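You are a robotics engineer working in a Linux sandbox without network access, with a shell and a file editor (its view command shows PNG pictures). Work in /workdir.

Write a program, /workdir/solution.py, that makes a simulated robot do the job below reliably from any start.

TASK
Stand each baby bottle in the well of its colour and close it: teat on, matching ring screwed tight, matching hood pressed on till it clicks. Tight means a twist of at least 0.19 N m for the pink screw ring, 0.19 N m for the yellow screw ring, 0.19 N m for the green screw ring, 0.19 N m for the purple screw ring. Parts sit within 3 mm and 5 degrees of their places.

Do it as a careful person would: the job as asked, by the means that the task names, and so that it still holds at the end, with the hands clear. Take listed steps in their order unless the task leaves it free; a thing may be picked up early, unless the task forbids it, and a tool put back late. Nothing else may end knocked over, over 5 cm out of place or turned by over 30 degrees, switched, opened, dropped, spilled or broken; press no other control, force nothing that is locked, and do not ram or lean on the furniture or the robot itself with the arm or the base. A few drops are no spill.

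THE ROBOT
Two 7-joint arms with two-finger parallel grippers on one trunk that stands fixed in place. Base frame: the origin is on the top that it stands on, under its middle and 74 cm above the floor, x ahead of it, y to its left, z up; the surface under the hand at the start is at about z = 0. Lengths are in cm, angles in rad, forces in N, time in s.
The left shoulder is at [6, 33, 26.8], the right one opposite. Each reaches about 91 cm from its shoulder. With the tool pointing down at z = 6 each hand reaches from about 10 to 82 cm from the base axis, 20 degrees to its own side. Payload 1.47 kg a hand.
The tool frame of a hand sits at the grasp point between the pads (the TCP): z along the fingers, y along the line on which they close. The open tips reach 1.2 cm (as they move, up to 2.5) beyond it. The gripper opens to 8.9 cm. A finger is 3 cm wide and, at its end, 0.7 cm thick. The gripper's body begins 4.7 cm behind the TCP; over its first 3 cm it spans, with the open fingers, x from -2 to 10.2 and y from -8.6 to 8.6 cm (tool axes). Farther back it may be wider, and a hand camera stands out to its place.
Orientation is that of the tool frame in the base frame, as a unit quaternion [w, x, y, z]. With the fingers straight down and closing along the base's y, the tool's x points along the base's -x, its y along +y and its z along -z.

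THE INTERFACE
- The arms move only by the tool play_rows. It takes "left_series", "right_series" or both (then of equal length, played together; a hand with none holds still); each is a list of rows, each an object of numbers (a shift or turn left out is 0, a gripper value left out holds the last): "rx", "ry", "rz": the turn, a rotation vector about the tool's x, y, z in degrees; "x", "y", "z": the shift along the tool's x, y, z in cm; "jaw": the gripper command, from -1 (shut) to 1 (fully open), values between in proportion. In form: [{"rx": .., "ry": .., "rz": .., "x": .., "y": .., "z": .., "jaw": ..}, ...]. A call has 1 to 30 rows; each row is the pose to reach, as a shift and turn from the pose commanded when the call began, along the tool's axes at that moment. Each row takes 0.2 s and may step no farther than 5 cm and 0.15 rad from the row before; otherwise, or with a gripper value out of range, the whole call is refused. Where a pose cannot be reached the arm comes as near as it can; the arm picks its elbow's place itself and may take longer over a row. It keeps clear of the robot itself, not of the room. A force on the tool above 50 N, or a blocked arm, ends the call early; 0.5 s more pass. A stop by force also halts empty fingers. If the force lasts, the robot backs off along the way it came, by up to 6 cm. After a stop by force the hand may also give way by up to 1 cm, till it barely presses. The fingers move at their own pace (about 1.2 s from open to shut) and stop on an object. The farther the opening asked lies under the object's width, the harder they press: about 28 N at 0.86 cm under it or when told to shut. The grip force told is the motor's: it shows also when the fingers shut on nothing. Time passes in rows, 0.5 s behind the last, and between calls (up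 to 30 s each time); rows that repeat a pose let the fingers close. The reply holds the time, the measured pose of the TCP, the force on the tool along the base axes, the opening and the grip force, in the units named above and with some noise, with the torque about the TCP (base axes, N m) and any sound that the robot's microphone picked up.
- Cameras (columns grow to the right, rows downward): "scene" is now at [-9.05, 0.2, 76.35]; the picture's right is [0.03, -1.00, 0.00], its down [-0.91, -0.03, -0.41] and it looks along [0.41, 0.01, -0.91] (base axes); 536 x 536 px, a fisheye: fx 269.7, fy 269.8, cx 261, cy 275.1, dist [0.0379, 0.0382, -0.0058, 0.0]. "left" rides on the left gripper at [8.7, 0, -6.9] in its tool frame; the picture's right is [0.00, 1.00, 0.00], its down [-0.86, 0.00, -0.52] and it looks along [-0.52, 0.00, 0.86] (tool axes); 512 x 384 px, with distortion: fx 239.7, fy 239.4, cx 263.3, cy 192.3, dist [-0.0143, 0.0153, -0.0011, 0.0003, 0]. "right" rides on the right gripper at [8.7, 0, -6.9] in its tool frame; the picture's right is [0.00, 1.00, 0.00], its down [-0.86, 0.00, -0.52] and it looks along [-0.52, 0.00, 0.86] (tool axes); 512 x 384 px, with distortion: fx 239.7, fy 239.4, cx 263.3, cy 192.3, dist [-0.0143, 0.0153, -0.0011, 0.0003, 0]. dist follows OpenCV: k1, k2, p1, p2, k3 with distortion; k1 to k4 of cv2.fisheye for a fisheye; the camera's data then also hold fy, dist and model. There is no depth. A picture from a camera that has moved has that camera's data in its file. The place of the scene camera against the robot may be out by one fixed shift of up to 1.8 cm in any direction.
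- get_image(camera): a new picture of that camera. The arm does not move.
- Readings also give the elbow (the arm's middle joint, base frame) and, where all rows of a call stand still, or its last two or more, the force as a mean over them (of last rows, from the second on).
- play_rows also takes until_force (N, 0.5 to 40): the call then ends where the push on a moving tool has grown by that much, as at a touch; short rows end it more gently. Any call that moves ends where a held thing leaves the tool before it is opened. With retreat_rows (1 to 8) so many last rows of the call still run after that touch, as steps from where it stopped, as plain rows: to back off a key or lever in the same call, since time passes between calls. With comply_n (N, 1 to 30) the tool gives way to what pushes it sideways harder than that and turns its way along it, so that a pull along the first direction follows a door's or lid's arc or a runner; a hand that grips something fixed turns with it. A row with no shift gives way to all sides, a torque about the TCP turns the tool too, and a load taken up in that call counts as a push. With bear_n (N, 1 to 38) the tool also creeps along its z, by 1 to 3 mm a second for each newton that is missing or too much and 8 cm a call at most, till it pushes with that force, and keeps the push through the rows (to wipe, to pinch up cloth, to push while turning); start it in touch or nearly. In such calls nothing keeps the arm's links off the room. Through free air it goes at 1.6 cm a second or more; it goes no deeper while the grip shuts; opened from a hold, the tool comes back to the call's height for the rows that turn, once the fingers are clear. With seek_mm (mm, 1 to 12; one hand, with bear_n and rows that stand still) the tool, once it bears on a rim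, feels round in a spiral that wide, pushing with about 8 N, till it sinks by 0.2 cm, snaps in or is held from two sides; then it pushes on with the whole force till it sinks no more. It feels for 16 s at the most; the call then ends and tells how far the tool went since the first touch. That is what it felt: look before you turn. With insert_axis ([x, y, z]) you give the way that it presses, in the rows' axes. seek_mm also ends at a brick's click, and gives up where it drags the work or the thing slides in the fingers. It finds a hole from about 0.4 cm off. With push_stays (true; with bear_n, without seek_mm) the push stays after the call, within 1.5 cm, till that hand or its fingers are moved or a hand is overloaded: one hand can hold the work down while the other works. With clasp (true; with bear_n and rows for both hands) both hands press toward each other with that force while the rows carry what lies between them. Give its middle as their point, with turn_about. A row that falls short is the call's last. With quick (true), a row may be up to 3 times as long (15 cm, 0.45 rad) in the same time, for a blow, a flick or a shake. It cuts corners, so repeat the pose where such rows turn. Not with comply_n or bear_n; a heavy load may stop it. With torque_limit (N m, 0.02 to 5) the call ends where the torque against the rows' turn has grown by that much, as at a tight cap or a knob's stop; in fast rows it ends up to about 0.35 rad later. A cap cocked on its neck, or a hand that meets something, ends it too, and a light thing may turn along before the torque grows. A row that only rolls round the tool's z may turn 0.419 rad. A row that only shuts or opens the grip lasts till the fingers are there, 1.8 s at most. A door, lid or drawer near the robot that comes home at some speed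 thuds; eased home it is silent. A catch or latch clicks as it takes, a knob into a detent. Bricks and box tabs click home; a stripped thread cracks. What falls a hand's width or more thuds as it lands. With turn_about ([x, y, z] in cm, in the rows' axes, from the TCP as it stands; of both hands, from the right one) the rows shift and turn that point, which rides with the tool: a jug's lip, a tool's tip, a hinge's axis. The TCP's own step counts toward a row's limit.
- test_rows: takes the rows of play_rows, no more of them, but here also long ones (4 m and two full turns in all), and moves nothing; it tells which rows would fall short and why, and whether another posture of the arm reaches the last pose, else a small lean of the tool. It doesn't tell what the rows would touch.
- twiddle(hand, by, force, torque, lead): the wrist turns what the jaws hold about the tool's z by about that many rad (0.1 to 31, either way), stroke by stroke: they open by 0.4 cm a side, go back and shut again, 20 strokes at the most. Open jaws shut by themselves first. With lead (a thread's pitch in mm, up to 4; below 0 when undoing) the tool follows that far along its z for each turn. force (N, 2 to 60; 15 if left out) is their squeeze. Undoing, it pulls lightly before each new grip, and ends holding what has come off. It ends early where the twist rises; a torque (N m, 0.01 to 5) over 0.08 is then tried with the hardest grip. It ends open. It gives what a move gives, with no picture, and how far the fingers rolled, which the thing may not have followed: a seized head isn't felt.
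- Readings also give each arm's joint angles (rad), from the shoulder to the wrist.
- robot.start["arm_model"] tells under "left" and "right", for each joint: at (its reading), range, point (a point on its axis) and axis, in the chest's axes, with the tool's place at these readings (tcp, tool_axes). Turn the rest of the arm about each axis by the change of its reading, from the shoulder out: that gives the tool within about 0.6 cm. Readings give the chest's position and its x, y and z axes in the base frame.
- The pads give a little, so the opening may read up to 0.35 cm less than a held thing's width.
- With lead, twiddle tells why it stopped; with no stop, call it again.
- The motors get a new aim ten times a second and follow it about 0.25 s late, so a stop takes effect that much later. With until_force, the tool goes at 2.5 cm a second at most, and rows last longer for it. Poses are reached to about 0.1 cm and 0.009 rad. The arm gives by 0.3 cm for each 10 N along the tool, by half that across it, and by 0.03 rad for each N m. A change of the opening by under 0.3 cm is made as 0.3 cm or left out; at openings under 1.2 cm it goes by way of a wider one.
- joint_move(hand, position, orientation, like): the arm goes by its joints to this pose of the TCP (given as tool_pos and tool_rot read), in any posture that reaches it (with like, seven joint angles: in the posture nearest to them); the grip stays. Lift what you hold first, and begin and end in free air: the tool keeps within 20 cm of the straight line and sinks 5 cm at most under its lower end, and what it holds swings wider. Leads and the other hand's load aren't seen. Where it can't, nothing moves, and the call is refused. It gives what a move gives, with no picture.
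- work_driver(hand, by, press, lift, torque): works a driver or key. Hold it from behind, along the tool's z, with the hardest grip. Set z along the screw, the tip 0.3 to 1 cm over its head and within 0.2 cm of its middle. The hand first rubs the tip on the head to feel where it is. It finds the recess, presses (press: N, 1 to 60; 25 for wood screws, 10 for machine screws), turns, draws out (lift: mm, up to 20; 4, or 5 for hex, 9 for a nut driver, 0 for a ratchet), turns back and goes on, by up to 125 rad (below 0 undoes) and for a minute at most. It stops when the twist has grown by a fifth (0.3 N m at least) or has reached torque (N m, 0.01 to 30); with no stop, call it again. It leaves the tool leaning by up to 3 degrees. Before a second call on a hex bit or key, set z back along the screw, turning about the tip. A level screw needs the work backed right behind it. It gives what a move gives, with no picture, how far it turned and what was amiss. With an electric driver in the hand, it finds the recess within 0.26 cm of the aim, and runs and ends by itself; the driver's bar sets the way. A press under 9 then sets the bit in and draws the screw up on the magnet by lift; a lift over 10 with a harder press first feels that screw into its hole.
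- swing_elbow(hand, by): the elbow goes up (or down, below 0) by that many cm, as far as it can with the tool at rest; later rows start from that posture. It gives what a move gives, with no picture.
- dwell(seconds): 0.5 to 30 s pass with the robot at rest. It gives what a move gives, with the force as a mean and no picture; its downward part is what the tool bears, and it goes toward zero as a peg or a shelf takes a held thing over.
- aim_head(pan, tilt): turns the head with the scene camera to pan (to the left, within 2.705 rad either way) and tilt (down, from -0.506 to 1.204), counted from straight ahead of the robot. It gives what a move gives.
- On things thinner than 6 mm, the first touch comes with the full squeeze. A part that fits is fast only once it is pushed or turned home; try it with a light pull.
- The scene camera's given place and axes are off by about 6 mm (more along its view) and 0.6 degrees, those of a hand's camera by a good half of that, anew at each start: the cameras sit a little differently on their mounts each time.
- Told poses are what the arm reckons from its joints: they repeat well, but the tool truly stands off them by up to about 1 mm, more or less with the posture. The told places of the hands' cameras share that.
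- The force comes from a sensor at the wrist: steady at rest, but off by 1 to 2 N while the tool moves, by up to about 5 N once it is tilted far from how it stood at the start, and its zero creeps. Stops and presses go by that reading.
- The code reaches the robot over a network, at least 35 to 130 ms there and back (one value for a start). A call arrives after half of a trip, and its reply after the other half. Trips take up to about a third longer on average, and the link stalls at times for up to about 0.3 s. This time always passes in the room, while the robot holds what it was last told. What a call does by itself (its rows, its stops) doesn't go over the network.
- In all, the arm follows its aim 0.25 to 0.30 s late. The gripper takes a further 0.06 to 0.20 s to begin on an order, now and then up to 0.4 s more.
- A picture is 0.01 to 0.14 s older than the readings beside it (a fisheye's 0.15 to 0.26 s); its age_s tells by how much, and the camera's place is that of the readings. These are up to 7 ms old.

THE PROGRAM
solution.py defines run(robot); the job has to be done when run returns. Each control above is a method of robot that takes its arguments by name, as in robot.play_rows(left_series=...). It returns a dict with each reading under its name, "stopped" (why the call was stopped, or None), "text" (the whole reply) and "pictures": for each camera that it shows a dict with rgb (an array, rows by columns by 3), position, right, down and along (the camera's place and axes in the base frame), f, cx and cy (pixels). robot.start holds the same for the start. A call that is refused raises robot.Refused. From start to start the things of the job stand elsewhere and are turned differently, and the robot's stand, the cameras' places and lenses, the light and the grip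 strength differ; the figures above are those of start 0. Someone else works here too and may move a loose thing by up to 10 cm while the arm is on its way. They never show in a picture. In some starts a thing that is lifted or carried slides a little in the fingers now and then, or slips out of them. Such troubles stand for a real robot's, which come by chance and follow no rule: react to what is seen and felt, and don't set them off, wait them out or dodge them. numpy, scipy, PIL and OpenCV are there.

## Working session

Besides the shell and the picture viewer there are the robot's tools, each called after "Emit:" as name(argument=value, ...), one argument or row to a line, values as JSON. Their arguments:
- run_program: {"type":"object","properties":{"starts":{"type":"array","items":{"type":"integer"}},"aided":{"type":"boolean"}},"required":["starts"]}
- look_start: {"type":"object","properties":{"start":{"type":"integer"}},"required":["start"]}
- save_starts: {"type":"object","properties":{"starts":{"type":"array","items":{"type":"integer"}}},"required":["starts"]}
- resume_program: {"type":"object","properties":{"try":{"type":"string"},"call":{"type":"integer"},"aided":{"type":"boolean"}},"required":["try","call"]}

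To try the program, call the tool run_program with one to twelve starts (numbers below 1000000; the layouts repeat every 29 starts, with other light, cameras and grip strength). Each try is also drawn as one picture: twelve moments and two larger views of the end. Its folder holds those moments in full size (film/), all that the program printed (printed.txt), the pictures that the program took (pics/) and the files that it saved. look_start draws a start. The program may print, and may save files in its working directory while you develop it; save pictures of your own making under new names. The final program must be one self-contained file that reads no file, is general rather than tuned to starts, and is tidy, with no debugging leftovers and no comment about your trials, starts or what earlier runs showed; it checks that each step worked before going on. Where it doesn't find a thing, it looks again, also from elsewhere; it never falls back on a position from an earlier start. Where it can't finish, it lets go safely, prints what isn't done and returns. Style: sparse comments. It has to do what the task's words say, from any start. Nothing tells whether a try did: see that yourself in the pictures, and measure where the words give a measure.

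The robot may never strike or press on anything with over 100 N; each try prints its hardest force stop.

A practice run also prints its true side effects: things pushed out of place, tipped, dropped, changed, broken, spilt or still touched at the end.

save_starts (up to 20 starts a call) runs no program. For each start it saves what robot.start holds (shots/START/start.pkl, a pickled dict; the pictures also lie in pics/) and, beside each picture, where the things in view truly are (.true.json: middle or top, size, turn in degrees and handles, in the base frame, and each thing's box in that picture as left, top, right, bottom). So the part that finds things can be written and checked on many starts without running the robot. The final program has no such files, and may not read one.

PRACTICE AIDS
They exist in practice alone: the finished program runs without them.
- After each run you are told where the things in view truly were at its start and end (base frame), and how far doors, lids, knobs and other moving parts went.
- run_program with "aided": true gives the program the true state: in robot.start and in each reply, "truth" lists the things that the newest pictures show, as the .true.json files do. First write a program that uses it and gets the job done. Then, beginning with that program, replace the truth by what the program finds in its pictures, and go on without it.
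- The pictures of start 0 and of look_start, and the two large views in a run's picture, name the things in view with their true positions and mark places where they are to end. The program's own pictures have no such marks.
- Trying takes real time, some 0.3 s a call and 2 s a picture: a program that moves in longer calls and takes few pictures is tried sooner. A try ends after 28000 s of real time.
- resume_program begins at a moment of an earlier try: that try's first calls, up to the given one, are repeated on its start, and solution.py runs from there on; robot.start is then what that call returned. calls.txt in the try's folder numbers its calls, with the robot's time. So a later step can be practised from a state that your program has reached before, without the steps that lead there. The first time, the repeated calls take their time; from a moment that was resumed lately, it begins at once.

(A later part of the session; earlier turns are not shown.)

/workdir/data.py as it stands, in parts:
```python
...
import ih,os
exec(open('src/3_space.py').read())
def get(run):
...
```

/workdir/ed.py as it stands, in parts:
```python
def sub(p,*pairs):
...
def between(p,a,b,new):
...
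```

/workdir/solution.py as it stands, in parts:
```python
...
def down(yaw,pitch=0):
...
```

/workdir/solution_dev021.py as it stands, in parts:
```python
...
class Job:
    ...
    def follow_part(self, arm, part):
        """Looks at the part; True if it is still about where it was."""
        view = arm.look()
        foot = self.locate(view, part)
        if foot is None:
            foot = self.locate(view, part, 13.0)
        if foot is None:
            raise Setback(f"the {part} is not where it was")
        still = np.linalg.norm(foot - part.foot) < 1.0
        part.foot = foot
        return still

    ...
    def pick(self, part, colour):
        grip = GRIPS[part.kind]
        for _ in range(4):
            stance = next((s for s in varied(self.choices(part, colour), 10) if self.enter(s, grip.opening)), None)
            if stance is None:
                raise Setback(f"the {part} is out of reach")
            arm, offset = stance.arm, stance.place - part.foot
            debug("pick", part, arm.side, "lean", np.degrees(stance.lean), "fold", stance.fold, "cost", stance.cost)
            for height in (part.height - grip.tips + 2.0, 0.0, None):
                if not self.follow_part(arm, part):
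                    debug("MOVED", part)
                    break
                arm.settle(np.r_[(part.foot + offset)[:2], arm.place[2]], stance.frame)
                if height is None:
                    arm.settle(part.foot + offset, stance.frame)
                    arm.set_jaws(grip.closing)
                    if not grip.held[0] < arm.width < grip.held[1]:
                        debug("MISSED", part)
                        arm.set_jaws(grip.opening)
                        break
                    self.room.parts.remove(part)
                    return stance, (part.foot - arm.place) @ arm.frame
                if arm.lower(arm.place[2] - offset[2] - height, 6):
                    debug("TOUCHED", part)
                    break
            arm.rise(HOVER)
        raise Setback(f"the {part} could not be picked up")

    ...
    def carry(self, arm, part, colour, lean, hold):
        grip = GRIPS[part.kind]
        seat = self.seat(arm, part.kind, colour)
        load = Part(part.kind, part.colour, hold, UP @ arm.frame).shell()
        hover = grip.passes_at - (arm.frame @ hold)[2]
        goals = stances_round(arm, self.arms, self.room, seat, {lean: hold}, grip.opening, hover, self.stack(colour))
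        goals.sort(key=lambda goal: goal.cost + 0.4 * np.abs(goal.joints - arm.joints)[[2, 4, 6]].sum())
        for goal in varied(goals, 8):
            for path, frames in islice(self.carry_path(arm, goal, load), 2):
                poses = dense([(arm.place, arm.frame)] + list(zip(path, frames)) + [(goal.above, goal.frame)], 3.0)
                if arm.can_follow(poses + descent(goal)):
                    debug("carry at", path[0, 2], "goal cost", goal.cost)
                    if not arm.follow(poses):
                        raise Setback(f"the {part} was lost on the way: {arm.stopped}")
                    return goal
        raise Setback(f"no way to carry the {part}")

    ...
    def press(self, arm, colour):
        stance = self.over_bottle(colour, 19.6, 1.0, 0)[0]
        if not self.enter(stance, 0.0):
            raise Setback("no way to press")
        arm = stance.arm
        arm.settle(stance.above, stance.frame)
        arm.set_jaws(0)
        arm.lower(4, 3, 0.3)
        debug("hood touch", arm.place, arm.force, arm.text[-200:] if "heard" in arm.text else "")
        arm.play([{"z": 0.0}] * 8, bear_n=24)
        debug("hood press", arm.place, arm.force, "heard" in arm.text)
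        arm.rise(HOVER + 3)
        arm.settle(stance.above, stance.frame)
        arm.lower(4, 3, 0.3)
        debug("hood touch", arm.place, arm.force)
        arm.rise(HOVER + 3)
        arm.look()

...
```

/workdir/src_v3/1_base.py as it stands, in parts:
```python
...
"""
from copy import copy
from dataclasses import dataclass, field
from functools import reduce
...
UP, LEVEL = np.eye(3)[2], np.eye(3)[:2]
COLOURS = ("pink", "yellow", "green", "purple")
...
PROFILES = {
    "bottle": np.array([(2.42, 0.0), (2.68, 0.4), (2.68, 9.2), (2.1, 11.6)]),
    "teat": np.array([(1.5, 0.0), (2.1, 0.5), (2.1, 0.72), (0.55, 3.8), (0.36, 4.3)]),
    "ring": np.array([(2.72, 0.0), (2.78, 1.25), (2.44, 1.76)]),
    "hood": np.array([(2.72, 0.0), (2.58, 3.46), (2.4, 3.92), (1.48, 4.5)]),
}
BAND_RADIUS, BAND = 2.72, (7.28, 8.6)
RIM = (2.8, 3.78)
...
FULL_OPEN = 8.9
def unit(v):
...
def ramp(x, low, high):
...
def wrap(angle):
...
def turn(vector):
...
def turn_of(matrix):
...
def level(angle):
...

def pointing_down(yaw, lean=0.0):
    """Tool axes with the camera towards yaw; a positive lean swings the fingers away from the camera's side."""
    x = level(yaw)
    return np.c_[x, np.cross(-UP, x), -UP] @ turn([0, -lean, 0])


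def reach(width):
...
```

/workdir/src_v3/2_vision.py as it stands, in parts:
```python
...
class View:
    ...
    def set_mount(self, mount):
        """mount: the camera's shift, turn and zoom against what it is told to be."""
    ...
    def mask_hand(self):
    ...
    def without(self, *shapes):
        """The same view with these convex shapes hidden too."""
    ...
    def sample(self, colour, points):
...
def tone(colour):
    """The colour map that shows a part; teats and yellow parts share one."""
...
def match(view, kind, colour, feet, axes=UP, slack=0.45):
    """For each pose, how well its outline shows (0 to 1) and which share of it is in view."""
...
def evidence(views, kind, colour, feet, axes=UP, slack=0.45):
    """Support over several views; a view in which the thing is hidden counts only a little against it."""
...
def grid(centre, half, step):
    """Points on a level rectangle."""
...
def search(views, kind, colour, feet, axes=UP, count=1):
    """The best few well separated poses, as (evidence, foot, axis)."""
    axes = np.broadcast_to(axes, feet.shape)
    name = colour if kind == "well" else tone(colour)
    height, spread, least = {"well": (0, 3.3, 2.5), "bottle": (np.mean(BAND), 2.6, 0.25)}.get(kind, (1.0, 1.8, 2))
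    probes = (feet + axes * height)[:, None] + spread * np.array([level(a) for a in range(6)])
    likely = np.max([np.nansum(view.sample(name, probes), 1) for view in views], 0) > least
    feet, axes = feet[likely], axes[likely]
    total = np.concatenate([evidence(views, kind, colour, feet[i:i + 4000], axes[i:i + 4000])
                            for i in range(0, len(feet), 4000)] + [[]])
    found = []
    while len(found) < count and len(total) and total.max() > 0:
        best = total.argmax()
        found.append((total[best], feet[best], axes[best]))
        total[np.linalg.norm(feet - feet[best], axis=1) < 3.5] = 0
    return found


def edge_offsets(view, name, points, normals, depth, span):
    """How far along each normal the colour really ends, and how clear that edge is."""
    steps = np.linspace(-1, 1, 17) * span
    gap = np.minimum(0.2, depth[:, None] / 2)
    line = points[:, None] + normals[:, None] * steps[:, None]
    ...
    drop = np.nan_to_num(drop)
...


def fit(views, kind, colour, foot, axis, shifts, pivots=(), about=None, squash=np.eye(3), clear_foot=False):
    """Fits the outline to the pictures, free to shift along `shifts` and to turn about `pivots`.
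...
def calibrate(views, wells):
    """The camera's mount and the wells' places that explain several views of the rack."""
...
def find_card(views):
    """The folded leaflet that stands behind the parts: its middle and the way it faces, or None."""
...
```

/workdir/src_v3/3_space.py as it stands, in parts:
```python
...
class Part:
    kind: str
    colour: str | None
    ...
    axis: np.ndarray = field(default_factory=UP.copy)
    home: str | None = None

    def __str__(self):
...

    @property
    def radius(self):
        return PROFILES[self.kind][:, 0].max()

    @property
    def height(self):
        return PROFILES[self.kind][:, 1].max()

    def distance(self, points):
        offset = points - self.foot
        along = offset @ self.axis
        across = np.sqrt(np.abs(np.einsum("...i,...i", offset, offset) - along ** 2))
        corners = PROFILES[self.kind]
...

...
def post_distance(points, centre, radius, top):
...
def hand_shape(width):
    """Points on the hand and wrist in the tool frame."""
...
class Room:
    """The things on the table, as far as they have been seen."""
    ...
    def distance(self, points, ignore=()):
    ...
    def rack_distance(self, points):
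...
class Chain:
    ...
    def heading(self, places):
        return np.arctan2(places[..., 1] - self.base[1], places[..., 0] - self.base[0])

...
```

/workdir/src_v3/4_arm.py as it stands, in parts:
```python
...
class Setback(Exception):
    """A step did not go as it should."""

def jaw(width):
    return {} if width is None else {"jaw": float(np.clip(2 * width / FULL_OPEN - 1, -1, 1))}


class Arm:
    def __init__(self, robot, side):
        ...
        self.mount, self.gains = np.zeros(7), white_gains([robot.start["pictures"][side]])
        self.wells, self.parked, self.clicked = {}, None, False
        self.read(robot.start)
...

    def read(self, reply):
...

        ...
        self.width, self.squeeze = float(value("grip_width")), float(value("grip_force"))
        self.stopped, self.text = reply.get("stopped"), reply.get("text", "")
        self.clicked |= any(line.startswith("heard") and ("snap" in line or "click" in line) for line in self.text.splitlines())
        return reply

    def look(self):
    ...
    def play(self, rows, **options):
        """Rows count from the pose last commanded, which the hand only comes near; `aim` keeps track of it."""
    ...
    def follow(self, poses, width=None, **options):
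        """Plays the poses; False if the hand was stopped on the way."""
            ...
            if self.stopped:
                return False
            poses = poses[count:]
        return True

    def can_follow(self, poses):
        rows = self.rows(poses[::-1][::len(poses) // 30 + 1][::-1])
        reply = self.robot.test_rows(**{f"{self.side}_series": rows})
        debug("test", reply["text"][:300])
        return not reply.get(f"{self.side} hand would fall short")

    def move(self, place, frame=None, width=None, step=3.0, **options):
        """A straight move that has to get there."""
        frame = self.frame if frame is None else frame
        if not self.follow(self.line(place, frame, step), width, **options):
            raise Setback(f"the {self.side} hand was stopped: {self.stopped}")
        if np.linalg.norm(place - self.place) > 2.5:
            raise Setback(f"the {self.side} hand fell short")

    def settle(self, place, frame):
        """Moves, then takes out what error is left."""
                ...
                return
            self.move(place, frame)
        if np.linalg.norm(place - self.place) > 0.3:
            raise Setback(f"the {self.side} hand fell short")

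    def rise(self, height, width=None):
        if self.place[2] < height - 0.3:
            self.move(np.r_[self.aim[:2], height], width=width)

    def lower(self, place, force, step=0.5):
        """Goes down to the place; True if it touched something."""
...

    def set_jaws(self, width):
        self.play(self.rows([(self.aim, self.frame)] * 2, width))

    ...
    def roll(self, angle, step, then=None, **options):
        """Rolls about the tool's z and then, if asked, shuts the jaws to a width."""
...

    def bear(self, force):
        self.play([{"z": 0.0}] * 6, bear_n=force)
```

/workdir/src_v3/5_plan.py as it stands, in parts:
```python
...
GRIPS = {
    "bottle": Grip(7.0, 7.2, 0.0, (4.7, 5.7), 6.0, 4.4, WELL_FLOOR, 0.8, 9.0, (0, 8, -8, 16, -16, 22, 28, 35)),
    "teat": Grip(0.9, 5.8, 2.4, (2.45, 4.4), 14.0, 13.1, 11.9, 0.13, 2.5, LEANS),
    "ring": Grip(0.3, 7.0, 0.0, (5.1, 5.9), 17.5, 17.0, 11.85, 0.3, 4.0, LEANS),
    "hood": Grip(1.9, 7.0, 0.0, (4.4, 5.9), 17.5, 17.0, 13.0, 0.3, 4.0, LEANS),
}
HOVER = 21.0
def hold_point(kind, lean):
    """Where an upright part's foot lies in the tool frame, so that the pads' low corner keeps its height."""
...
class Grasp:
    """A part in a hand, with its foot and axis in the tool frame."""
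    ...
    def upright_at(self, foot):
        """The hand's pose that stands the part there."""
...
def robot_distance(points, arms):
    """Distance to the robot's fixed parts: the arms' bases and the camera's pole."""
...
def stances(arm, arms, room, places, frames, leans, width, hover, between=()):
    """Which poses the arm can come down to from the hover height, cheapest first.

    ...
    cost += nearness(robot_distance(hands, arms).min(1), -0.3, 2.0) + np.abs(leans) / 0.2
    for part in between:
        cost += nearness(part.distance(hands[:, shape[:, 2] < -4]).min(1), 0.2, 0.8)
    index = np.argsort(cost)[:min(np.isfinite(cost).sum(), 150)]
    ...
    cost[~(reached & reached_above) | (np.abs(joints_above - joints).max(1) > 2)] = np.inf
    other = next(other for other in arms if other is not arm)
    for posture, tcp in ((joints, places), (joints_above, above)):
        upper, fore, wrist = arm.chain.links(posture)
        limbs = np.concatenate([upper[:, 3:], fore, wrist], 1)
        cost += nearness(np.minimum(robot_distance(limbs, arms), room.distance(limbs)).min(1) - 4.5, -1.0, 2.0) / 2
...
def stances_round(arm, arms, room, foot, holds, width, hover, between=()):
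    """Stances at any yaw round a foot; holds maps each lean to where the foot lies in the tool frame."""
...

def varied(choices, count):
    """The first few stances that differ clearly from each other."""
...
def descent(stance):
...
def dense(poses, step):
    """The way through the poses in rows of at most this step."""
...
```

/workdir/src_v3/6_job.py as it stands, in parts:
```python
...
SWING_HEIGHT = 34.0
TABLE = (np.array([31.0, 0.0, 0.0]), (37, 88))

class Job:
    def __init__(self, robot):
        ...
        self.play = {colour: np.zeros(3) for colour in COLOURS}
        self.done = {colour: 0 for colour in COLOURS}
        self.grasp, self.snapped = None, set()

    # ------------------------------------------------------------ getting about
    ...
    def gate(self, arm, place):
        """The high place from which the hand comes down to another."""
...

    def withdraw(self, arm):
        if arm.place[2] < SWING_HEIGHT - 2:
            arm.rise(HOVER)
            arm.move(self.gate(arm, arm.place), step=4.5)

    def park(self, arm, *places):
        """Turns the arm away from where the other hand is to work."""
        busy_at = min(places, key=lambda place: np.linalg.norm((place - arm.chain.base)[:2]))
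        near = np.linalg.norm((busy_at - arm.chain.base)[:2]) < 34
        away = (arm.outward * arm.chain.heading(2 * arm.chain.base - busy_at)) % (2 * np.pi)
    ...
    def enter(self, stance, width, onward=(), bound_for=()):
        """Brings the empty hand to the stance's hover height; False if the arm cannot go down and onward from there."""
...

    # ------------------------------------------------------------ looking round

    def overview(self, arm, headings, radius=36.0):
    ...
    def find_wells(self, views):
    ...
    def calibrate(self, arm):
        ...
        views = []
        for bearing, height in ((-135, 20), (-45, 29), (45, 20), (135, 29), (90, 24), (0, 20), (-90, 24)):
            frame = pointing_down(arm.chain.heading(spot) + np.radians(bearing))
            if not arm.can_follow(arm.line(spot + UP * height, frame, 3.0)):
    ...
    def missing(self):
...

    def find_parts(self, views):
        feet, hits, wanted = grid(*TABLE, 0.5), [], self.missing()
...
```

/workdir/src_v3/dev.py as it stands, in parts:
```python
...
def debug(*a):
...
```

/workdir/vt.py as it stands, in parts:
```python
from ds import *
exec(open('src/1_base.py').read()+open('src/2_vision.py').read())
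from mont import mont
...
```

```bash
cd /workdir; cat > p1.py <<'EOF'
from ed import *
sub('1_base.py',
('from copy import copy\n','from contextlib import suppress\nfrom copy import copy\n'),
('BAND_RADIUS, BAND =','''# How a fallen part can come to rest, as (tilt, height of its foot), and how far up its axis it is then held.
FALLEN = {"bottle": [(90, 2.7)], "teat": [(116, 2.2)], "ring": [(90, 2.76), (180, 1.76)], "hood": [(92, 2.72), (180, 4.5)]}
WAIST = {"bottle": 8.0, "teat": 1.0, "ring": 0.7, "hood": 2.0}
BAND_RADIUS, BAND ='''),
('def pointing_down(','''def bearing(v):
    return np.arctan2(v[..., 1], v[..., 0])


def pointing_down('''))
sub('2_vision.py',
('''    probes = (feet + axes * height)[:, None] + spread * np.array([level(a) for a in range(6)])
''','''    probes = (feet + axes * height)[:, None] + spread * np.array([level(a) for a in range(6)] + [0 * UP])
'''),
('def edge_offsets(','''def search_fallen(views, kind, colour, spots, count=2):
    """As `search`, for a part that lies on its side or its head with its waist over one of the spots."""
    found = []
    for degrees, height in FALLEN[kind]:
        tilt = np.radians(degrees)
        axes = np.sin(tilt) * np.array([level(a) for a in np.radians(range(0, 360, 360 if degrees == 180 else 12))])
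        axes += np.cos(tilt) * UP
        waists = spots + UP * (height + WAIST[kind] * np.cos(tilt))
        probes = waists[:, None] + 1.9 * np.array([level(a) for a in range(6)] + [0 * UP])
        waists = waists[sum(np.nansum(view.sample(tone(colour), probes), 1) > 0.8 for view in views) >= min(len(views), 2)]
        feet = (waists[:, None] - axes * WAIST[kind]).reshape(-1, 3)
        found += search(views, kind, colour, feet, np.tile(axes, (len(waists), 1)), count)
    return found


def likeness(view, kind, colour, foot, axis):
    """How closely a fitted pose matches; which way up a ring lies shows by where its hole is."""
    score = match(view, kind, colour, foot[None], axis, 0.2)[0][0]
    if kind == "ring" and abs(axis[2]) > 0.9:
        circle = np.array([level(a) for a in np.arange(16) * np.pi / 8])
        inner, outer = (view.sample(tone(colour), foot + axis * 1.7 + circle * radius) for radius in (1.2, 1.85))
        score += np.nan_to_num(outer - inner).mean()
    return score


def edge_offsets('''))
sub('3_space.py',
('''    home: str | None = None
''','''    home: str | None = None  # the colour of the well that it stands in or over
    fast: bool = False       # nothing more has to be done to it there
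    upset: bool = False      # it may have fallen over
'''),
('''    @property
    def radius(self):
        return PROFILES[self.kind][:, 0].max()
''','''    @property
    def upright(self):
        return self.axis[2] > 0.9

    @property
    def waist(self):
        return self.foot + self.axis * WAIST[self.kind]

    @property
    def spot(self):
        return self.waist * [1, 1, 0]
'''),
('''        return np.arctan2(places[..., 1] - self.base[1], places[..., 0] - self.base[0])''','''        return bearing(places - self.base)'''))
sub('4_arm.py',
('def jaw(width):','''class Short(Setback):
    """An arm could not get where it was sent."""


def jaw(width):'''),
('self.wells, self.parked, self.clicked = {}, None, False','self.wells, self.parked, self.clicked, self.dead_ends = {}, None, False, []'),
('''        self.stopped, self.text = reply.get("stopped"), reply.get("text", "")
        self.clicked |= any(line.startswith("heard") and ("snap" in line or "click" in line) for line in self.text.splitlines())
        return reply
''','''        lines = reply.get("text", "").splitlines()
        self.stopped, self.short = reply.get("stopped"), any("out of reach" in line for line in lines)
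        self.clicked |= any(line.startswith("heard") and ("snap" in line or "click" in line) for line in lines)
'''),
('''                return False
            poses = poses[count:]
        return True
''','''                return False
            place, frame = poses[count - 1]
            gap = max(np.linalg.norm(place - self.place), 10 * np.linalg.norm(turn_of(self.frame.T @ frame)))
            if gap > (0.4 if self.short else 2.5):
                self.dead_ends.append((self.place, self.frame))
                raise Short(f"the {self.side} hand fell short")
            poses = poses[count:]
        return True
'''),
('''    def move(self, place, frame=None, width=None, step=3.0, **options):''','''    def move(self, place, frame=None, width=None, step=3.0):'''),
('''self.line(place, frame, step), width, **options):''','''self.line(place, frame, step), width):'''),
('''        if np.linalg.norm(place - self.place) > 2.5:
            raise Setback(f"the {self.side} hand fell short")
''',''),
('''            self.move(place, frame)
        if np.linalg.norm(place - self.place) > 0.3:
            raise Setback(f"the {self.side} hand fell short")
''','''            self.move(place, frame)
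'''),
('''    def rise(self, height, width=None):
        if self.place[2] < height - 0.3:
            self.move(np.r_[self.aim[:2], height], width=width)
''','''    def rise(self, height):
        if self.place[2] < height - 0.3:
            self.move(np.r_[self.aim[:2], height])
'''),
('''    def set_jaws(self, width):''','''    def push(self, force):
        """Presses straight down; the rows lead inward as the arm gives outward under the load."""
        inward = unit((self.chain.base - self.place) * [1, 1, 0])
        self.lower(self.place + force / 13 * (0.17 * inward - UP), force, 0.1)

    def set_jaws(self, width):'''),
('''    def bear(self, force):
        self.play([{"z": 0.0}] * 6, bear_n=force)''','''    def bear(self, force, **options):
        self.play([{"z": 0.0}] * 6, bear_n=force, **options)'''))
sub('5_plan.py',
('''    other = next(other for other in arms if other is not arm)
''','''    for place, frame in arm.dead_ends:
        cost += 6 * (np.linalg.norm((places - place)[:, :2], axis=1) < 8) * (np.linalg.norm(frames - frame, axis=(1, 2)) < 1.2)
'''),
('''    for part in between:
''','''    other = next(other for other in arms if other is not arm)
    cost += 4 * ramp(post_distance(hands, other.chain.base, 6.4, 45).min(1), 11, 4)
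    for part in between:
'''),
('''def varied(choices, count):''','''def set_downs(kind, foot, axis):
    """The best ways to put down a fallen part that lies so in the tool frame.

    Each is (cost, lean, the point on the table under the part, in the tool frame). A part that is left a little
    askew comes upright by itself, also from a short way above the table.
    """
    part, hand, ways = Part(kind, None, foot, axis), hand_shape(GRIPS[kind].opening), []
    shell = part.shell()
    for lean in np.radians(np.arange(-70, 61, 2)):
        up = UP @ pointing_down(0, lean)
        floor = min((shell @ up).min(), (hand @ up).min() - 0.6)
        gap, askew = (shell @ up).min() - floor, np.arccos(np.clip(axis @ up, -1, 1))
        if gap < (0.1 if kind == "bottle" else 3.2):
            cost = 20 * max(askew - (0.02 if kind == "bottle" else 0.2), 0) + 0.5 * gap
            ways.append((cost, lean, part.waist + up * (floor - part.waist @ up)))
    return sorted(ways, key=lambda way: way[0] + abs(way[1]) / 0.2)[:6]


def righting_stances(arm, arms, room, part):
    """(cost, stance) to take a fallen part so that a turn about the line of the fingers stands it up."""
    grip, poses = GRIPS[part.kind], []
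    for lean in np.radians(range(-63, 40, 7)):
        ahead = np.clip(lean, -1, 1)
        depth = (part.waist[2] - 0.3 - (1.5 - abs(ahead)) * abs(np.sin(lean))) / np.cos(lean)
        pinch = np.array([ahead, 0, reach(grip.opening - 1.8) - min(depth, 1.4)])
        for yaw in bearing(part.axis) + np.radians(range(0, 360, 180 if part.axis[2] > -0.9 else 20)):
            frame = pointing_down(yaw, lean)
            poses.append((part.waist - frame @ pinch, frame, lean))
    rated = []
    for stance in stances(arm, arms, room, *map(np.array, zip(*poses)), grip.opening, HOVER, [part]):
        ways = set_downs(part.kind, (part.foot - stance.place) @ stance.frame, part.axis @ stance.frame)
        rated += [(stance.cost + cost + abs(lean) / 0.2, stance) for cost, lean, _ in ways[:1]]
    return rated


def varied(choices, count):'''))
between('6_job.py','    def withdraw(self, arm):','    def park(','''    def withdraw(self, arm):
        if arm.place[2] < SWING_HEIGHT - 2:
            with suppress(Short):
                arm.rise(HOVER)
                arm.move(self.gate(arm, arm.place), step=4.5)
            with suppress(Short):
                arm.rise(SWING_HEIGHT - 2)

''')
sub('6_job.py',
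('''        self.done = {colour: 0 for colour in COLOURS}
        self.grasp, self.snapped = None, set()
''','''        self.grasp, self.surveys = None, 0
        self.troubles = (Setback, robot.Refused, ValueError)
'''),
('''TABLE = (''','''OUTLOOKS = [((-65, -5, 55), 36), ((-35, 25, 85), 28), ((-50, -10, 30, 70), 52)]
TABLE = ('''),
('''    # ------------------------------------------------------------ looking round
''','''    def enter_any(self, choices, width, bound_for=()):
        return next((stance for stance in varied(choices, 12) if self.enter(stance, width, (), bound_for)), None)

    # ------------------------------------------------------------ looking round
'''),
('''for bearing, height in ((-135''','''for degrees, height in ((-135'''),
('''np.radians(bearing))''','''np.radians(degrees))'''))
between('6_job.py','    def find_parts(',None,'''    def find_parts(self, views, upset, least):
        spots, hits, wanted = grid(*TABLE, 0.5), [], self.missing()
        spots = spots[(self.room.rack_distance(spots) > 1.5) & (robot_distance(spots, self.arms) > 1.0)]
        if self.room.card:
            spots = spots[Room(card=self.room.card).distance(spots) > 0]
        views = [view.without(*(part.shell() for part in self.room.parts)) for view in views]
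        for kind, colour in dict.fromkeys(wanted):
            count = 2 + wanted.count((kind, colour))
            poses = search(views, kind, colour, spots, count=count)
            poses += search_fallen(views, kind, colour, spots, count) if upset else []
            hits += [(score, Part(kind, colour, foot, axis, upset=upset)) for score, foot, axis in poses if score > least]
        for score, part in sorted(hits, key=lambda hit: -hit[0]):
            apart = all(np.linalg.norm(part.spot - other.spot) > 3.8 for other in self.room.parts)
            if apart and (part.kind, part.colour) in self.missing():
                self.room.parts.append(part)
                debug("found", part, part.foot, part.axis, score)
            else:
                debug("  rejected", part, part.foot, part.axis, score)
        debug("missing", self.missing())

    def survey(self, views=()):
        """Finds out where the loose parts are, looking from more places as long as one is missing."""
        views, earlier, upset = list(views), self.room.parts, self.surveys > 0
        for rest in (2, 1, 0):
            if upset or rest < 2:
                for arm in sorted(self.arms, key=lambda arm: arm.parked is not None):
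                    views += self.overview(arm, *OUTLOOKS[(self.surveys // 2 + 2 - rest) % 3])
            self.room.parts = [part for part in earlier if part.home or not part.upset and
                               evidence(views, part.kind, part.colour, grid(part.foot, 0.5, 0.25)).max() > 0.05]
            self.find_parts(views, upset, 0.15 * rest)
            if not self.missing():
                break
        self.surveys += 1

    def prepare(self):
        for arm in self.arms:
            arm.move(np.r_[arm.place[:2], SWING_HEIGHT + 2], width=FULL_OPEN)
        views = {arm: [] for arm in self.arms}
        for headings, radius in OUTLOOKS:
            for arm, order in zip(self.arms, (1, -1)):
                views[arm] += self.overview(arm, headings[::order], radius)
            self.room.wells = self.find_wells(sum(views.values(), []))
            if self.room.wells:
                break
        else:
            raise Setback("the rack was not found")
        for arm in self.arms[::-1]:
            views[arm] += self.calibrate(arm)
            for view in views[arm]:
                view.set_mount(arm.mount)
                view.mask_hand()
        self.room.wells = {colour: np.mean([arm.wells[colour] for arm in self.arms], 0) for colour in COLOURS}
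        views = sum(views.values(), [])
        self.room.card = find_card(views)
        self.survey(views)
''')
EOF
python3 p1.py
cat > src/7_work.py <<'EOF'

    # ------------------------------------------------------------ keeping track of the parts

    def locate(self, view, part, half=1.5):
        """The part's foot and axis, if the view shows it within `half` of where it was."""
        spots = grid(part.spot, half + part.upset, 0.25 if half < 2 else 0.5)
        for other in self.room.parts:
            if other is not part and not other.home and tone(other.colour) == tone(part.colour):
                spots = spots[np.linalg.norm(spots - other.spot, axis=1) > 3.5]
        spots = spots[self.room.rack_distance(spots) > 1.5]
        poses, rated = search([view], part.kind, part.colour, spots), []
        poses += search_fallen([view], part.kind, part.colour, spots) if part.upset else []
        for score, start, axis in poses:
            lying = abs(axis[2]) < 0.9
            foot, axis, quality = fit([view], part.kind, part.colour, start, axis, LEVEL, 0.2 * UP * lying,
                                      start + axis * WAIST[part.kind], clear_foot=lying)
            debug("locate", part, half, "score", score, "quality", quality, foot, axis, likeness(view, part.kind, part.colour, foot, axis))
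            if quality > 0.5 and score > (0.05 if half < 2 else 0.25):
                rated.append((quality + likeness(view, part.kind, part.colour, foot, axis), foot, axis))
        return max(rated, key=lambda entry: entry[0])[1:] if rated else None

    def look_from_aside(self, arm):
        """A more slanted view, from higher up and farther towards the camera's side."""
        back, shape = arm.aim, hand_shape(arm.width) @ arm.frame.T
        for shift in (10, 6, 0):
            place = np.r_[back[:2], HOVER + 2] + shift * np.cross(UP, arm.frame[:, 1])
            poses = dense([(spot, arm.frame) for spot in (back, np.r_[back[:2], place[2]], place)], 3.0)
            if min(self.room.distance(place + shape).min(), robot_distance(place + shape, self.arms).min()) > 2:
                if arm.can_follow(poses) and arm.follow(poses):
                    break
        view = arm.look()
        arm.move(np.r_[back[:2], arm.aim[2]])
        return view

    def follow_part(self, arm, part):
        """Looks at the part and its neighbours; True if they are all still about as they were."""
        view, still = arm.look(), True
        for other in self.room.parts:
            if other is not part and not other.home and other.upright and np.linalg.norm(other.spot - part.spot) < 24:
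                score, _ = match(view, other.kind, other.colour, grid(other.foot, 0.6, 0.3))
                pose = self.locate(view, other, 12.0) if score.max() < 0.4 else None
                if pose and np.linalg.norm(pose[0] - other.foot) > 1.5:
                    debug("NEIGHBOUR MOVED", other, other.foot, pose)
                    (other.foot, other.axis), still = pose, False
        pose = self.locate(view, part) or self.locate(view, part, 13.0)
        if not pose:
            debug("ASIDE")
            view = self.look_from_aside(arm)
            pose = self.locate(view, part) or self.locate(view, part, 13.0)
        if not pose:
            self.room.parts.remove(part)
            raise Setback(f"the {part} is not where it was")
        spot, axis = part.spot, part.axis
        part.foot, part.axis = pose
        return still and np.linalg.norm(part.spot - spot) < 1.0 and part.axis @ axis > 0.98

    def inspect(self, view, resting=False):
        """Finds how the part lies in the hand; False if the view does not show it there."""
        grasp = self.grasp
        arm, pose = grasp.arm, grasp.pose
        across, pinch = arm.frame[:, 1], arm.place + arm.frame[:, 2] * 1.5
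        ahead = np.cross(UP, across)
        squash = np.eye(3) - np.outer(across, across) * max(1 - arm.width / SOFT.get(pose.kind, 1.0), 0)
        if resting:
            shifts, pivots = [0.3 * ahead, 0.05 * across], ()
        elif pose.kind == "bottle":
            shifts, pivots = [0.2 * ahead, 0.05 * across, 0.4 * UP], 0.06 * across
        else:
            shifts, pivots = [0.1 * ahead, 0.05 * across, 0.2 * UP], 0.03 * across

        def fitted(down=0.0, forward=0.0, angle=0.0):
            spin, slide = turn(across * angle), ahead * forward - UP * down
            return fit([view], pose.kind, pose.colour, pinch + spin @ (pose.foot - pinch) + slide, spin @ pose.axis,
                       shifts, pivots, pinch + slide, squash, clear_foot=True)

        foot, axis, quality = fitted()
        if quality < 0.6 and not resting:
            slid = [fitted(down, forward, angle) for down in (0, 0.7, 1.4)
                    for forward, angle in ((0, 0), (0.7, 0), (-0.7, 0), (0, 0.15), (0, -0.15))]
            best = max(slid, key=lambda result: result[2])
            debug("slid?", quality, best)
            foot, axis, quality = best if best[2] > quality + 0.15 else (foot, axis, quality)
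        debug("in hand", pose, "quality", quality, "shift", (foot - pose.foot) @ arm.frame, "pivot",
              np.degrees(np.cross(pose.axis, axis) @ across), "foot", foot)
        if quality > 0.35:
            grasp.foot, grasp.axis = (foot - arm.place) @ arm.frame, axis @ arm.frame
        return quality > 0.35

    def sight_seat(self, arm, view, colour):
        """Corrects the place of the well, or of the bottle or teat that stands there."""
        count = len(self.stack(colour))
        for kind in ("well",) if count == 0 else ("bottle", "teat") if count == 2 else ("bottle",):
            start = self.seat(arm, kind, colour) if count else arm.wells[colour]
            foot, _, quality = fit([view], kind, None if kind == "teat" else colour, start, UP, 0.1 * LEVEL)
            debug("seat", kind, colour, "quality", quality, "shift", foot - start, foot)
            if quality > (0.55 if kind == "teat" else 0.35) and np.linalg.norm((foot - arm.wells[colour])[:2]) < 0.6:
                self.play[colour] = (foot - arm.wells[colour]) * [1, 1, 0]

    def confirm(self, arm, part):
        """Makes sure that the part, now let go, stands in its place."""
        for look in (arm.look, lambda: self.look_from_aside(arm)):
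            view = look()
            self.sight_seat(arm, view, part.home)
            part.foot = np.r_[self.seat(arm, part.kind, part.home)[:2], part.foot[2]]
            foot, axis, quality = fit([view], part.kind, part.colour, part.foot, UP, 0.2 * LEVEL, 0.1 * LEVEL)
            debug("check", (foot, axis, quality))
            if quality > 0.3 and axis[2] > 0.95:
                return
        self.room.parts.remove(part)
        raise Setback(f"the {part} is not in its place")

    # ------------------------------------------------------------ picking up and setting down

    def stack(self, colour):
        return [part for part in self.room.parts if part.home == colour]

    def seat(self, arm, kind, colour):
        return np.r_[(arm.wells[colour] + self.play[colour])[:2], GRIPS[kind].rests_at]

    def choices(self, part, colour=None, room=None):
        """(cost, stance) to pick the part up with, counting how well it suits setting it on that bottle, if any."""
        grip, rated, room = GRIPS[part.kind], [], room or self.room
        holds = {lean: hold_point(part.kind, lean) for lean in np.radians(grip.leans)}
        for arm in self.arms:
            if not part.upright:
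                rated += righting_stances(arm, self.arms, room, part)
                continue
            picks = stances_round(arm, self.arms, room, part.foot, holds, grip.opening, HOVER, [part])
            picks = [pick for pick in picks if not (colour and pick.fold)]
            best = {pick.lean: 0.0 for pick in picks}
            if colour and picks:
                puts = stances_round(arm, self.arms, room, self.seat(arm, part.kind, colour),
                                     {lean: holds[lean] for lean in best}, grip.opening, HOVER + 3, self.stack(colour))
                best = {put.lean: put.cost for put in puts[::-1]}
            rated += [(pick.cost + best[pick.lean], pick) for pick in picks if pick.lean in best]
        return sorted(rated, key=lambda entry: entry[0])

    def pick(self, part, colour=None):
        """Takes the part; False if no stance will do."""
        grip, bound_for = GRIPS[part.kind], [self.room.wells[colour]] if colour else []
        for _ in range(4):
            stance = self.enter_any([stance for _, stance in self.choices(part, colour)], grip.opening, bound_for)
            if stance is None:
                return False
            arm, offset, axis = stance.arm, stance.place - part.waist, part.axis
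            debug("pick", part, part.axis, arm.side, "lean", np.degrees(stance.lean), "fold", stance.fold, "cost", stance.cost)
            for height in (part.shell()[:, 2].max() - stance.place[2] + 4.0, 0.0):
                if not self.follow_part(arm, part):
                    debug("MOVED", part)
                    break
                spin = turn(UP * np.cross(axis, part.axis)[2])
                place = part.waist + spin @ offset
                arm.settle(np.r_[place[:2], arm.aim[2]], spin @ stance.frame)
                if arm.lower(place + UP * height, 6):
                    debug("TOUCHED", part)
                    part.upset = True
                    break
            else:
                arm.set_jaws(grip.closing)
                self.grasp = Grasp(arm, part, (part.foot - arm.place) @ arm.frame * [1, 0, 1],
                                   unit(part.axis @ arm.frame * [1, 0, 1]))
                if self.grasp.holds and (self.inspect(arm.look(), resting=True) or not part.upright):
                    self.room.parts.remove(part)
                    return True
                debug("MISSED", part, arm.width)
                self.grasp, part.upset = None, True
                arm.set_jaws(grip.opening)
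            arm.rise(HOVER)
        raise Setback(f"the {part} could not be picked up")

    def carry_path(self, arm, goal, load):
        """The clear ways to the stance's hover pose, lowest first."""
        shares = np.linspace(0, 1, 21)[:, None]
        curve, frames, _, _ = arm.chain.forward(arm.joints + shares * (goal.joints - arm.joints))
        yaws = np.unwrap(bearing(frames[..., 1]))
        spin = wrap(bearing(goal.frame[:, 1]) - bearing(arm.frame[:, 1]))
        spin += 2 * np.pi * np.round((yaws[-1] - yaws[0] - spin) / (2 * np.pi))
        frames = turn(shares * spin * UP) @ arm.frame
        straight = arm.place + shares * (goal.above - arm.place)
        shape = np.r_[hand_shape(arm.width), load]
        for height in goal.above[2] + np.array([0, 3, 6, 9, 14, 22]):
            for blend in (0, 0.5, 1):
                path = np.c_[(straight + blend * (curve - straight))[:, :2], np.full(len(shares), height)]
                radius = np.linalg.norm((path - arm.chain.base)[:, :2], axis=1)
                points = path[:, None] + shape @ frames.swapaxes(1, 2)
                fixed = robot_distance(points, self.arms).min(1)
                if (radius.min() > min(24, radius[0] - 1, radius[-1] - 1) and self.room.distance(points).min() > 0.9
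                        and fixed.min() > min(2, fixed[0] - 0.3, fixed[-1] - 0.3)):
                    yield path, frames

    def carry(self, seat, height, between=()):
        """Takes the held part to this height over the seat; False if there is no way."""
        grasp = self.grasp
        arm, load = grasp.arm, Part(grasp.part.kind, None, grasp.foot, grasp.axis).shell()
        goals = stances_round(arm, self.arms, self.room, seat, {grasp.lean: grasp.foot}, GRIPS[grasp.part.kind].opening,
                              height - (arm.frame @ grasp.foot)[2], between)
        goals.sort(key=lambda goal: goal.cost + 0.4 * np.abs(goal.joints - arm.joints)[[2, 4, 6]].sum())
        for goal in varied(goals, 8):
            for path, frames in islice(self.carry_path(arm, goal, load), 2):
                poses = dense([(arm.place, arm.frame)] + list(zip(path, frames)) + [(goal.above, goal.frame)], 3.0)
                if arm.can_follow(poses + descent(goal) + [(np.r_[goal.place[:2], HOVER + 2], goal.frame)]):
                    debug("carry at", path[0, 2], "goal cost", goal.cost)
                    if not arm.follow(poses) or not grasp.holds:
                        raise Setback(f"the {grasp.part} did not get there: {arm.stopped}")
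                    return True
        return False

    def release(self, foot=None, home=None):
        """Lets go; without a foot the part has to be looked for again."""
        arm, part = self.grasp.arm, self.grasp.part
        if foot is not None:
            part.foot, part.axis, part.home, part.upset = foot, UP, home, False
            self.room.parts.append(part)
        self.grasp = None
        arm.set_jaws(GRIPS[part.kind].opening)
        arm.rise(HOVER + 2)

    def free_spots(self, near):
        """Places on the table that are clear and easy for both arms, nearest first."""
        spots = grid(np.array([34.0, 0, 0]), (24, 50), 2.0)
        gaps = self.room.distance(spots + UP * 2)
        cost = np.linalg.norm(spots - near, axis=1) / 25 + 8 * ramp(gaps, 13, 5) ** 2 + 100 * (gaps < 5)
        cost += 6 * ramp(robot_distance(spots, self.arms), 20, 8)
        cost += 3 * ramp(np.max([np.linalg.norm(spots - arm.chain.base, axis=1) for arm in self.arms], 0), 58, 75)
        for _ in range(6):
            spot = spots[cost.argmin()]
            cost[np.linalg.norm(spots - spot, axis=1) < 10] = np.inf
            yield spot

    def set_aside(self):
        """Stands the held part on a free place on the table."""
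        grasp = self.grasp
        if not grasp.part.upright:
            return self.stand_up()
        spot = next((spot for spot in self.free_spots(grasp.pose.spot) if self.carry(spot, 4.0)), None)
        if spot is None:
            raise Setback(f"there is no place for the {grasp.part}")
        self.inspect(grasp.arm.look())
        grasp.arm.settle(*grasp.upright_at(spot + UP * 1.5))
        grasp.arm.lower(grasp.upright_at(spot - UP * 0.4)[0], 4, 0.25)
        debug("aside", grasp.part, grasp.pose.foot)
        self.release(spot)

    def stand_up(self):
        """Turns a fallen part as far upright as the hand can and puts it down on a free place."""
        grasp = self.grasp
        arm, kind = grasp.arm, grasp.part.kind
        ways = set_downs(kind, grasp.foot, grasp.axis)
        costs, holds = {lean: cost for cost, lean, _ in ways}, {lean: point for _, lean, point in ways}
        puts = [put for spot in islice(self.free_spots(grasp.pose.spot), 4)
                for put in stances_round(arm, self.arms, self.room, spot, holds, GRIPS[kind].opening, HOVER)]
        put = self.enter_any(sorted(puts, key=lambda put: put.cost + costs[put.lean]), None)
        if put is None or not grasp.holds:
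            raise Setback(f"the {grasp.part} could not be stood up")
        debug("stand up", grasp.part, "lean", np.degrees(put.lean), "of", np.degrees(grasp.lean), "cost", put.cost, costs[put.lean], put.place)
        arm.move(put.place + UP * 4)
        arm.lower(put.place - UP * 0.3, 4, 0.25)
        self.release()
        self.survey()

    def insert(self, colour):
        """Lowers the part into its place; it is let go only once it has gone all the way down."""
        grasp = self.grasp
        arm, part, grip, lean = grasp.arm, grasp.part, GRIPS[grasp.part.kind], grasp.lean
        for attempt in range(6):
            view = arm.look()
            self.inspect(view)
            if abs(grasp.lean - lean) > 0.25:
                raise Setback(f"the {part} has turned in the fingers")
            self.sight_seat(arm, view.without(grasp.pose.shell()), colour)
            seat = self.seat(arm, part.kind, colour) + level(2.4 * attempt) * 0.06 * max(attempt - 1, 0)
            arm.settle(*grasp.upright_at(np.r_[seat[:2], grip.aims_at]))
            arm.clicked = False
            arm.lower(grasp.upright_at(seat - UP * 0.5)[0], grip.push, 0.25)
            debug("put", part, bool(arm.stopped), "high", grasp.pose.foot[2] - seat[2], "off", grasp.pose.foot - seat, arm.force)
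            if part.kind == "ring" and grip.leeway < grasp.pose.foot[2] - seat[2] < 1.2:
                arm.bear(6, seek_mm=3, insert_axis=(-UP @ arm.frame).tolist())
                debug("sought", grasp.pose.foot - seat, arm.force, arm.stopped)
            if not grasp.holds:
                raise Setback(f"the {part} slipped out")
            if grasp.pose.foot[2] - seat[2] < grip.leeway:
                break
            arm.move(grasp.upright_at(np.r_[seat[:2], grip.aims_at])[0])
        else:
            raise Setback(f"the {part} does not go into its place")
        if part.kind == "hood" and not arm.clicked:
            arm.push(24)
            debug("hood", grasp.pose.foot, bool(arm.stopped), arm.clicked, arm.force)
        part.fast = arm.clicked and grasp.pose.foot[2] < 12.8 if part.kind == "hood" else part.kind != "ring"
        self.release(seat, colour)
        self.confirm(arm, part)

    def loose(self, colour, kind):
        parts = [part for part in self.room.parts if part.kind == kind and part.colour in (None, colour) and not part.home]
        if not parts:
            raise Setback(f"no {kind} was found")
        towards = self.room.wells[colour] - self.room.wells[COLOURS[-1]]
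        return max(parts, key=lambda part: (part.upright, part.spot @ towards))

    def bring(self, colour, kind):
        """Takes a part to its place, by way of a free place on the table where one move will not do."""
        part = None
        for _ in range(5):
            part = part if part in self.room.parts else self.loose(colour, kind)
            if self.pick(part, colour):
                seat = self.seat(self.grasp.arm, kind, colour)
                if part.upright and self.carry(seat, GRIPS[kind].passes_at, self.stack(colour)):
                    return self.insert(colour)
            elif not self.pick(part):
                raise Setback(f"the {part} is out of reach")
            debug("RELAY", part)
            self.set_aside()
        raise Setback(f"there is no way to take the {part} to its place")

    def clear_corners(self):
        """Moves out the parts that would be hard to get at once the bottles stand in the rack."""
        for part in [part for part in self.room.parts if part.kind != "bottle"]:
            later = Room([other for other in self.room.parts if other.kind != "bottle"], self.room.wells, self.room.card)
            later.parts += [Part(kind, None, np.r_[well[:2], GRIPS[kind].rests_at], home=colour)
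                            for kind in ("bottle", "hood") for colour, well in self.room.wells.items()]
            if part in self.room.parts and robot_distance(part.spot, self.arms) < 14:
                costs = [min([cost for cost, _ in self.choices(part, room=room)] + [99]) for room in (self.room, later)]
                debug("corner", part, part.foot, costs)
                if costs[1] > max(11, costs[0] + 3) and self.pick(part):
                    self.set_aside()

    # ------------------------------------------------------------ closing a bottle

    def over_bottle(self, colour, height, width):
        return [stance for arm in self.arms for stance in
                stances_round(arm, self.arms, self.room, np.r_[self.seat(arm, "ring", colour)[:2], height],
                              {0.0: np.zeros(3)}, width, HOVER + 1, self.stack(colour))]

    def strokes(self, colour):
        """(stance, angle) for each unbroken range through which a wrist can roll over the bottle, best first."""
        runs = []
        for stance in sorted(self.over_bottle(colour, 14.0, 7.0), key=lambda s: (s.arm.side, s.fold, s.roll)):
            last = runs[-1][-1] if runs else None
            if last and last.arm is stance.arm and last.fold == stance.fold and stance.roll - last.roll < 0.25:
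                runs[-1].append(stance)
            else:
                runs.append([stance])
        spans = [run[skip:skip + count] for run in runs for count in (31, 16, 8) for skip in range(0, len(run), count // 4 + 1)]
        spans = sorted((run for run in spans if len(run) > 6), key=lambda run: np.mean([s.cost for s in run]) + 90 / len(run))
        return [(run[0], run[-1].roll - run[0].roll) for run in spans]

    def screw(self, colour):
        """Runs the ring down, then tightens it by its narrow top under a firm push that keeps the bottle from turning."""
        for stance, span in self.strokes(colour)[:12]:
            rolled = [(stance.place, stance.frame @ turn(UP * angle)) for angle in np.linspace(0, span, 6)[1:]]
            if self.enter(stance, 7.0, rolled):
                break
        else:
            raise Setback("no hand gets at the ring")
        arm, ring = stance.arm, self.stack(colour)[-1]
        debug("screw", arm.side, "fold", stance.fold, "span", span, "cost", stance.cost)
        self.sight_seat(arm, arm.look(), colour)
        spot = self.seat(arm, "ring", colour) * [1, 1, 0]

        def rolled_from(frame):
            return (turn_of(frame.T @ arm.frame)[2] + 0.3) % (2 * np.pi) - 0.3

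        def take(height, closing):
            """Rolls back to the start of a stroke and grips the ring; gives the opening."""
            angle = rolled_from(stance.frame)
            arm.settle(spot + UP * height, stance.frame @ turn(UP * angle))
            arm.roll(-angle, 0.4, then=closing)
            return arm.width

        def twist(angle, step, push, limit):
            """Turns the ring under a push and lets go; gives whether the torque stopped it and how far it went."""
            before = arm.frame
            arm.roll(angle, step, bear_n=push, torque_limit=float(np.clip(limit - arm.torque[2], 0.2, 0.6)))
            stopped, went = "torque" in (arm.stopped or ""), rolled_from(before)
            debug("  turned", went, stopped, arm.place - spot, arm.force, arm.torque, arm.width)
            if push > 20 and not arm.stopped:
                arm.bear(2.0)
            arm.set_jaws(7.0)
            return stopped, went

        turned, needed, stops = 0.0, 11.3, 0
        for _ in range(20):
            if turned < needed - 0.1:
                if not 5.1 < take(14.3 - min(0.05 * turned, 0.5), 4.0) < 5.9:
                    raise Setback("the ring is not on the bottle")
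                stopped, went = twist((needed - turned) / np.ceil((needed - turned) / span), 0.3, 11, 0.3)
                turned = needed if stopped else turned + went
            elif take(15.0, 3.6) > 5.1:
                debug("WIDTH", arm.width)
                arm.set_jaws(7.0)
                needed += 3.5
            else:
                arm.bear(37)
                debug("  pressed", arm.width, arm.place - spot, arm.force, arm.torque)
                stopped, went = twist(min(span, 1.6), 0.06, 37, 0.36)
                stops += stopped
                if stops >= 2 and stopped and went < 0.4:
                    break
        else:
            raise Setback("the ring does not get tight")
        ring.foot, ring.fast = spot + UP * 11.3, True
        arm.rise(HOVER + 2)
        self.confirm(arm, ring)

    def press(self, colour):
        """Presses the hood on with the shut fingertips; if it sits askew, the jaws set it straight, each way in turn."""
        hood = self.stack(colour)[-1]
        for height, width, line in ((19.0, 0.0, 0 * UP), (17.0, 7.0, level(0)), (17.0, 7.0, level(np.pi / 2))):
            choices = self.over_bottle(colour, height, width)
            stance = self.enter_any(sorted(choices, key=lambda s: s.cost - 6 * abs(s.frame[:, 1] @ line)), width)
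            if stance is None:
                continue
            arm = stance.arm
            arm.set_jaws(width)
            self.sight_seat(arm, arm.look(), colour)
            spot = self.seat(arm, "hood", colour) * [1, 1, 0]
            arm.settle(spot + UP * arm.aim[2], stance.frame)
            arm.clicked = False
            arm.lower(spot + UP * height, 3, 0.25)
            debug("hood touch", arm.place, arm.force, arm.clicked)
            arm.set_jaws(0.0)
            arm.push(28)
            debug("hood press", arm.place, arm.force, arm.clicked, arm.width)
            arm.set_jaws(width)
            arm.rise(HOVER + 3)
            if arm.clicked:
                hood.fast = True
                return self.confirm(arm, hood)
        raise Setback("the hood does not click")

    # ------------------------------------------------------------ the whole job

    def free_hands(self):
        """Puts down what is held, gently where it is if there is no better place, and lifts the hands clear."""
        if self.grasp and self.grasp.holds:
            with suppress(*self.troubles):
                self.set_aside()
        if self.grasp and self.grasp.holds:
            with suppress(*self.troubles):
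                arm = self.grasp.arm
                arm.lower(arm.place - UP * self.grasp.pose.shell()[:, 2].min(), 4)
        self.grasp = None
        for arm in self.arms:
            if arm.parked is None:
                with suppress(*self.troubles):
                    arm.set_jaws(7.0)
                    self.withdraw(arm)

    def attempt(self, action, *args):
        """Does one step; if it goes wrong, frees the hands and finds out where everything is now."""
        try:
            action(*args)
            return True
        except self.troubles as trouble:
            print("Setback:", trouble)
            debug("SETBACK", trouble, _tb.format_exc() if not isinstance(trouble, Setback) else "")
        self.free_hands()
        with suppress(*self.troubles):
            self.survey()
        return False

    def progress(self, colour):
        return sum(part.fast for part in self.stack(colour))

    def advance(self, colour):
        done = self.progress(colour)
        kind = list(GRIPS)[done]
        debug("=====", colour, kind)
        if len(self.stack(colour)) == done:
            self.bring(colour, kind)
        elif kind == "ring":
            self.screw(colour)
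        else:
            self.press(colour)

    def work(self):
        self.prepare()
        self.attempt(self.clear_corners) or self.attempt(self.clear_corners)
        setbacks = dict.fromkeys(COLOURS, 0)
        for patience in (3, 6):
            for goal in range(1, len(GRIPS) + 1):
                for colour in COLOURS:
                    while self.progress(colour) < goal and setbacks[colour] < patience:
                        setbacks[colour] += not self.attempt(self.advance, colour)


def run(robot):
    job = Job(robot)
    try:
        job.work()
    except job.troubles as trouble:
        print("Giving up:", trouble)
    job.free_hands()
    for colour in COLOURS:
        left = ["bottle in its well", "teat on", "ring screwed tight", "hood clicked on"][job.progress(colour):]
        print(f"{colour}: " + ("not done: " + ", ".join(left) if left else "done"))
EOF
python3 - <<'EOF'
from ed import *
sub('1_base.py',('BAND_RADIUS, BAND =','SOFT = {"teat": 3.5, "hood": 5.4}  # the width that these have where they are gripped, before they give\nBAND_RADIUS, BAND ='))
EOF
./mk.sh; python3 -m pyflakes solution.py 2>&1 | head; grep -n "\.radius\|\.text\|\.height" solution.py
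```

```text
python3.13: No module named pyflakes
456:        return outside(across - radius, np.abs(along - self.height / 2) - self.height / 2)
496:            ends = np.array([part.foot, part.foot + part.axis * part.height])
```

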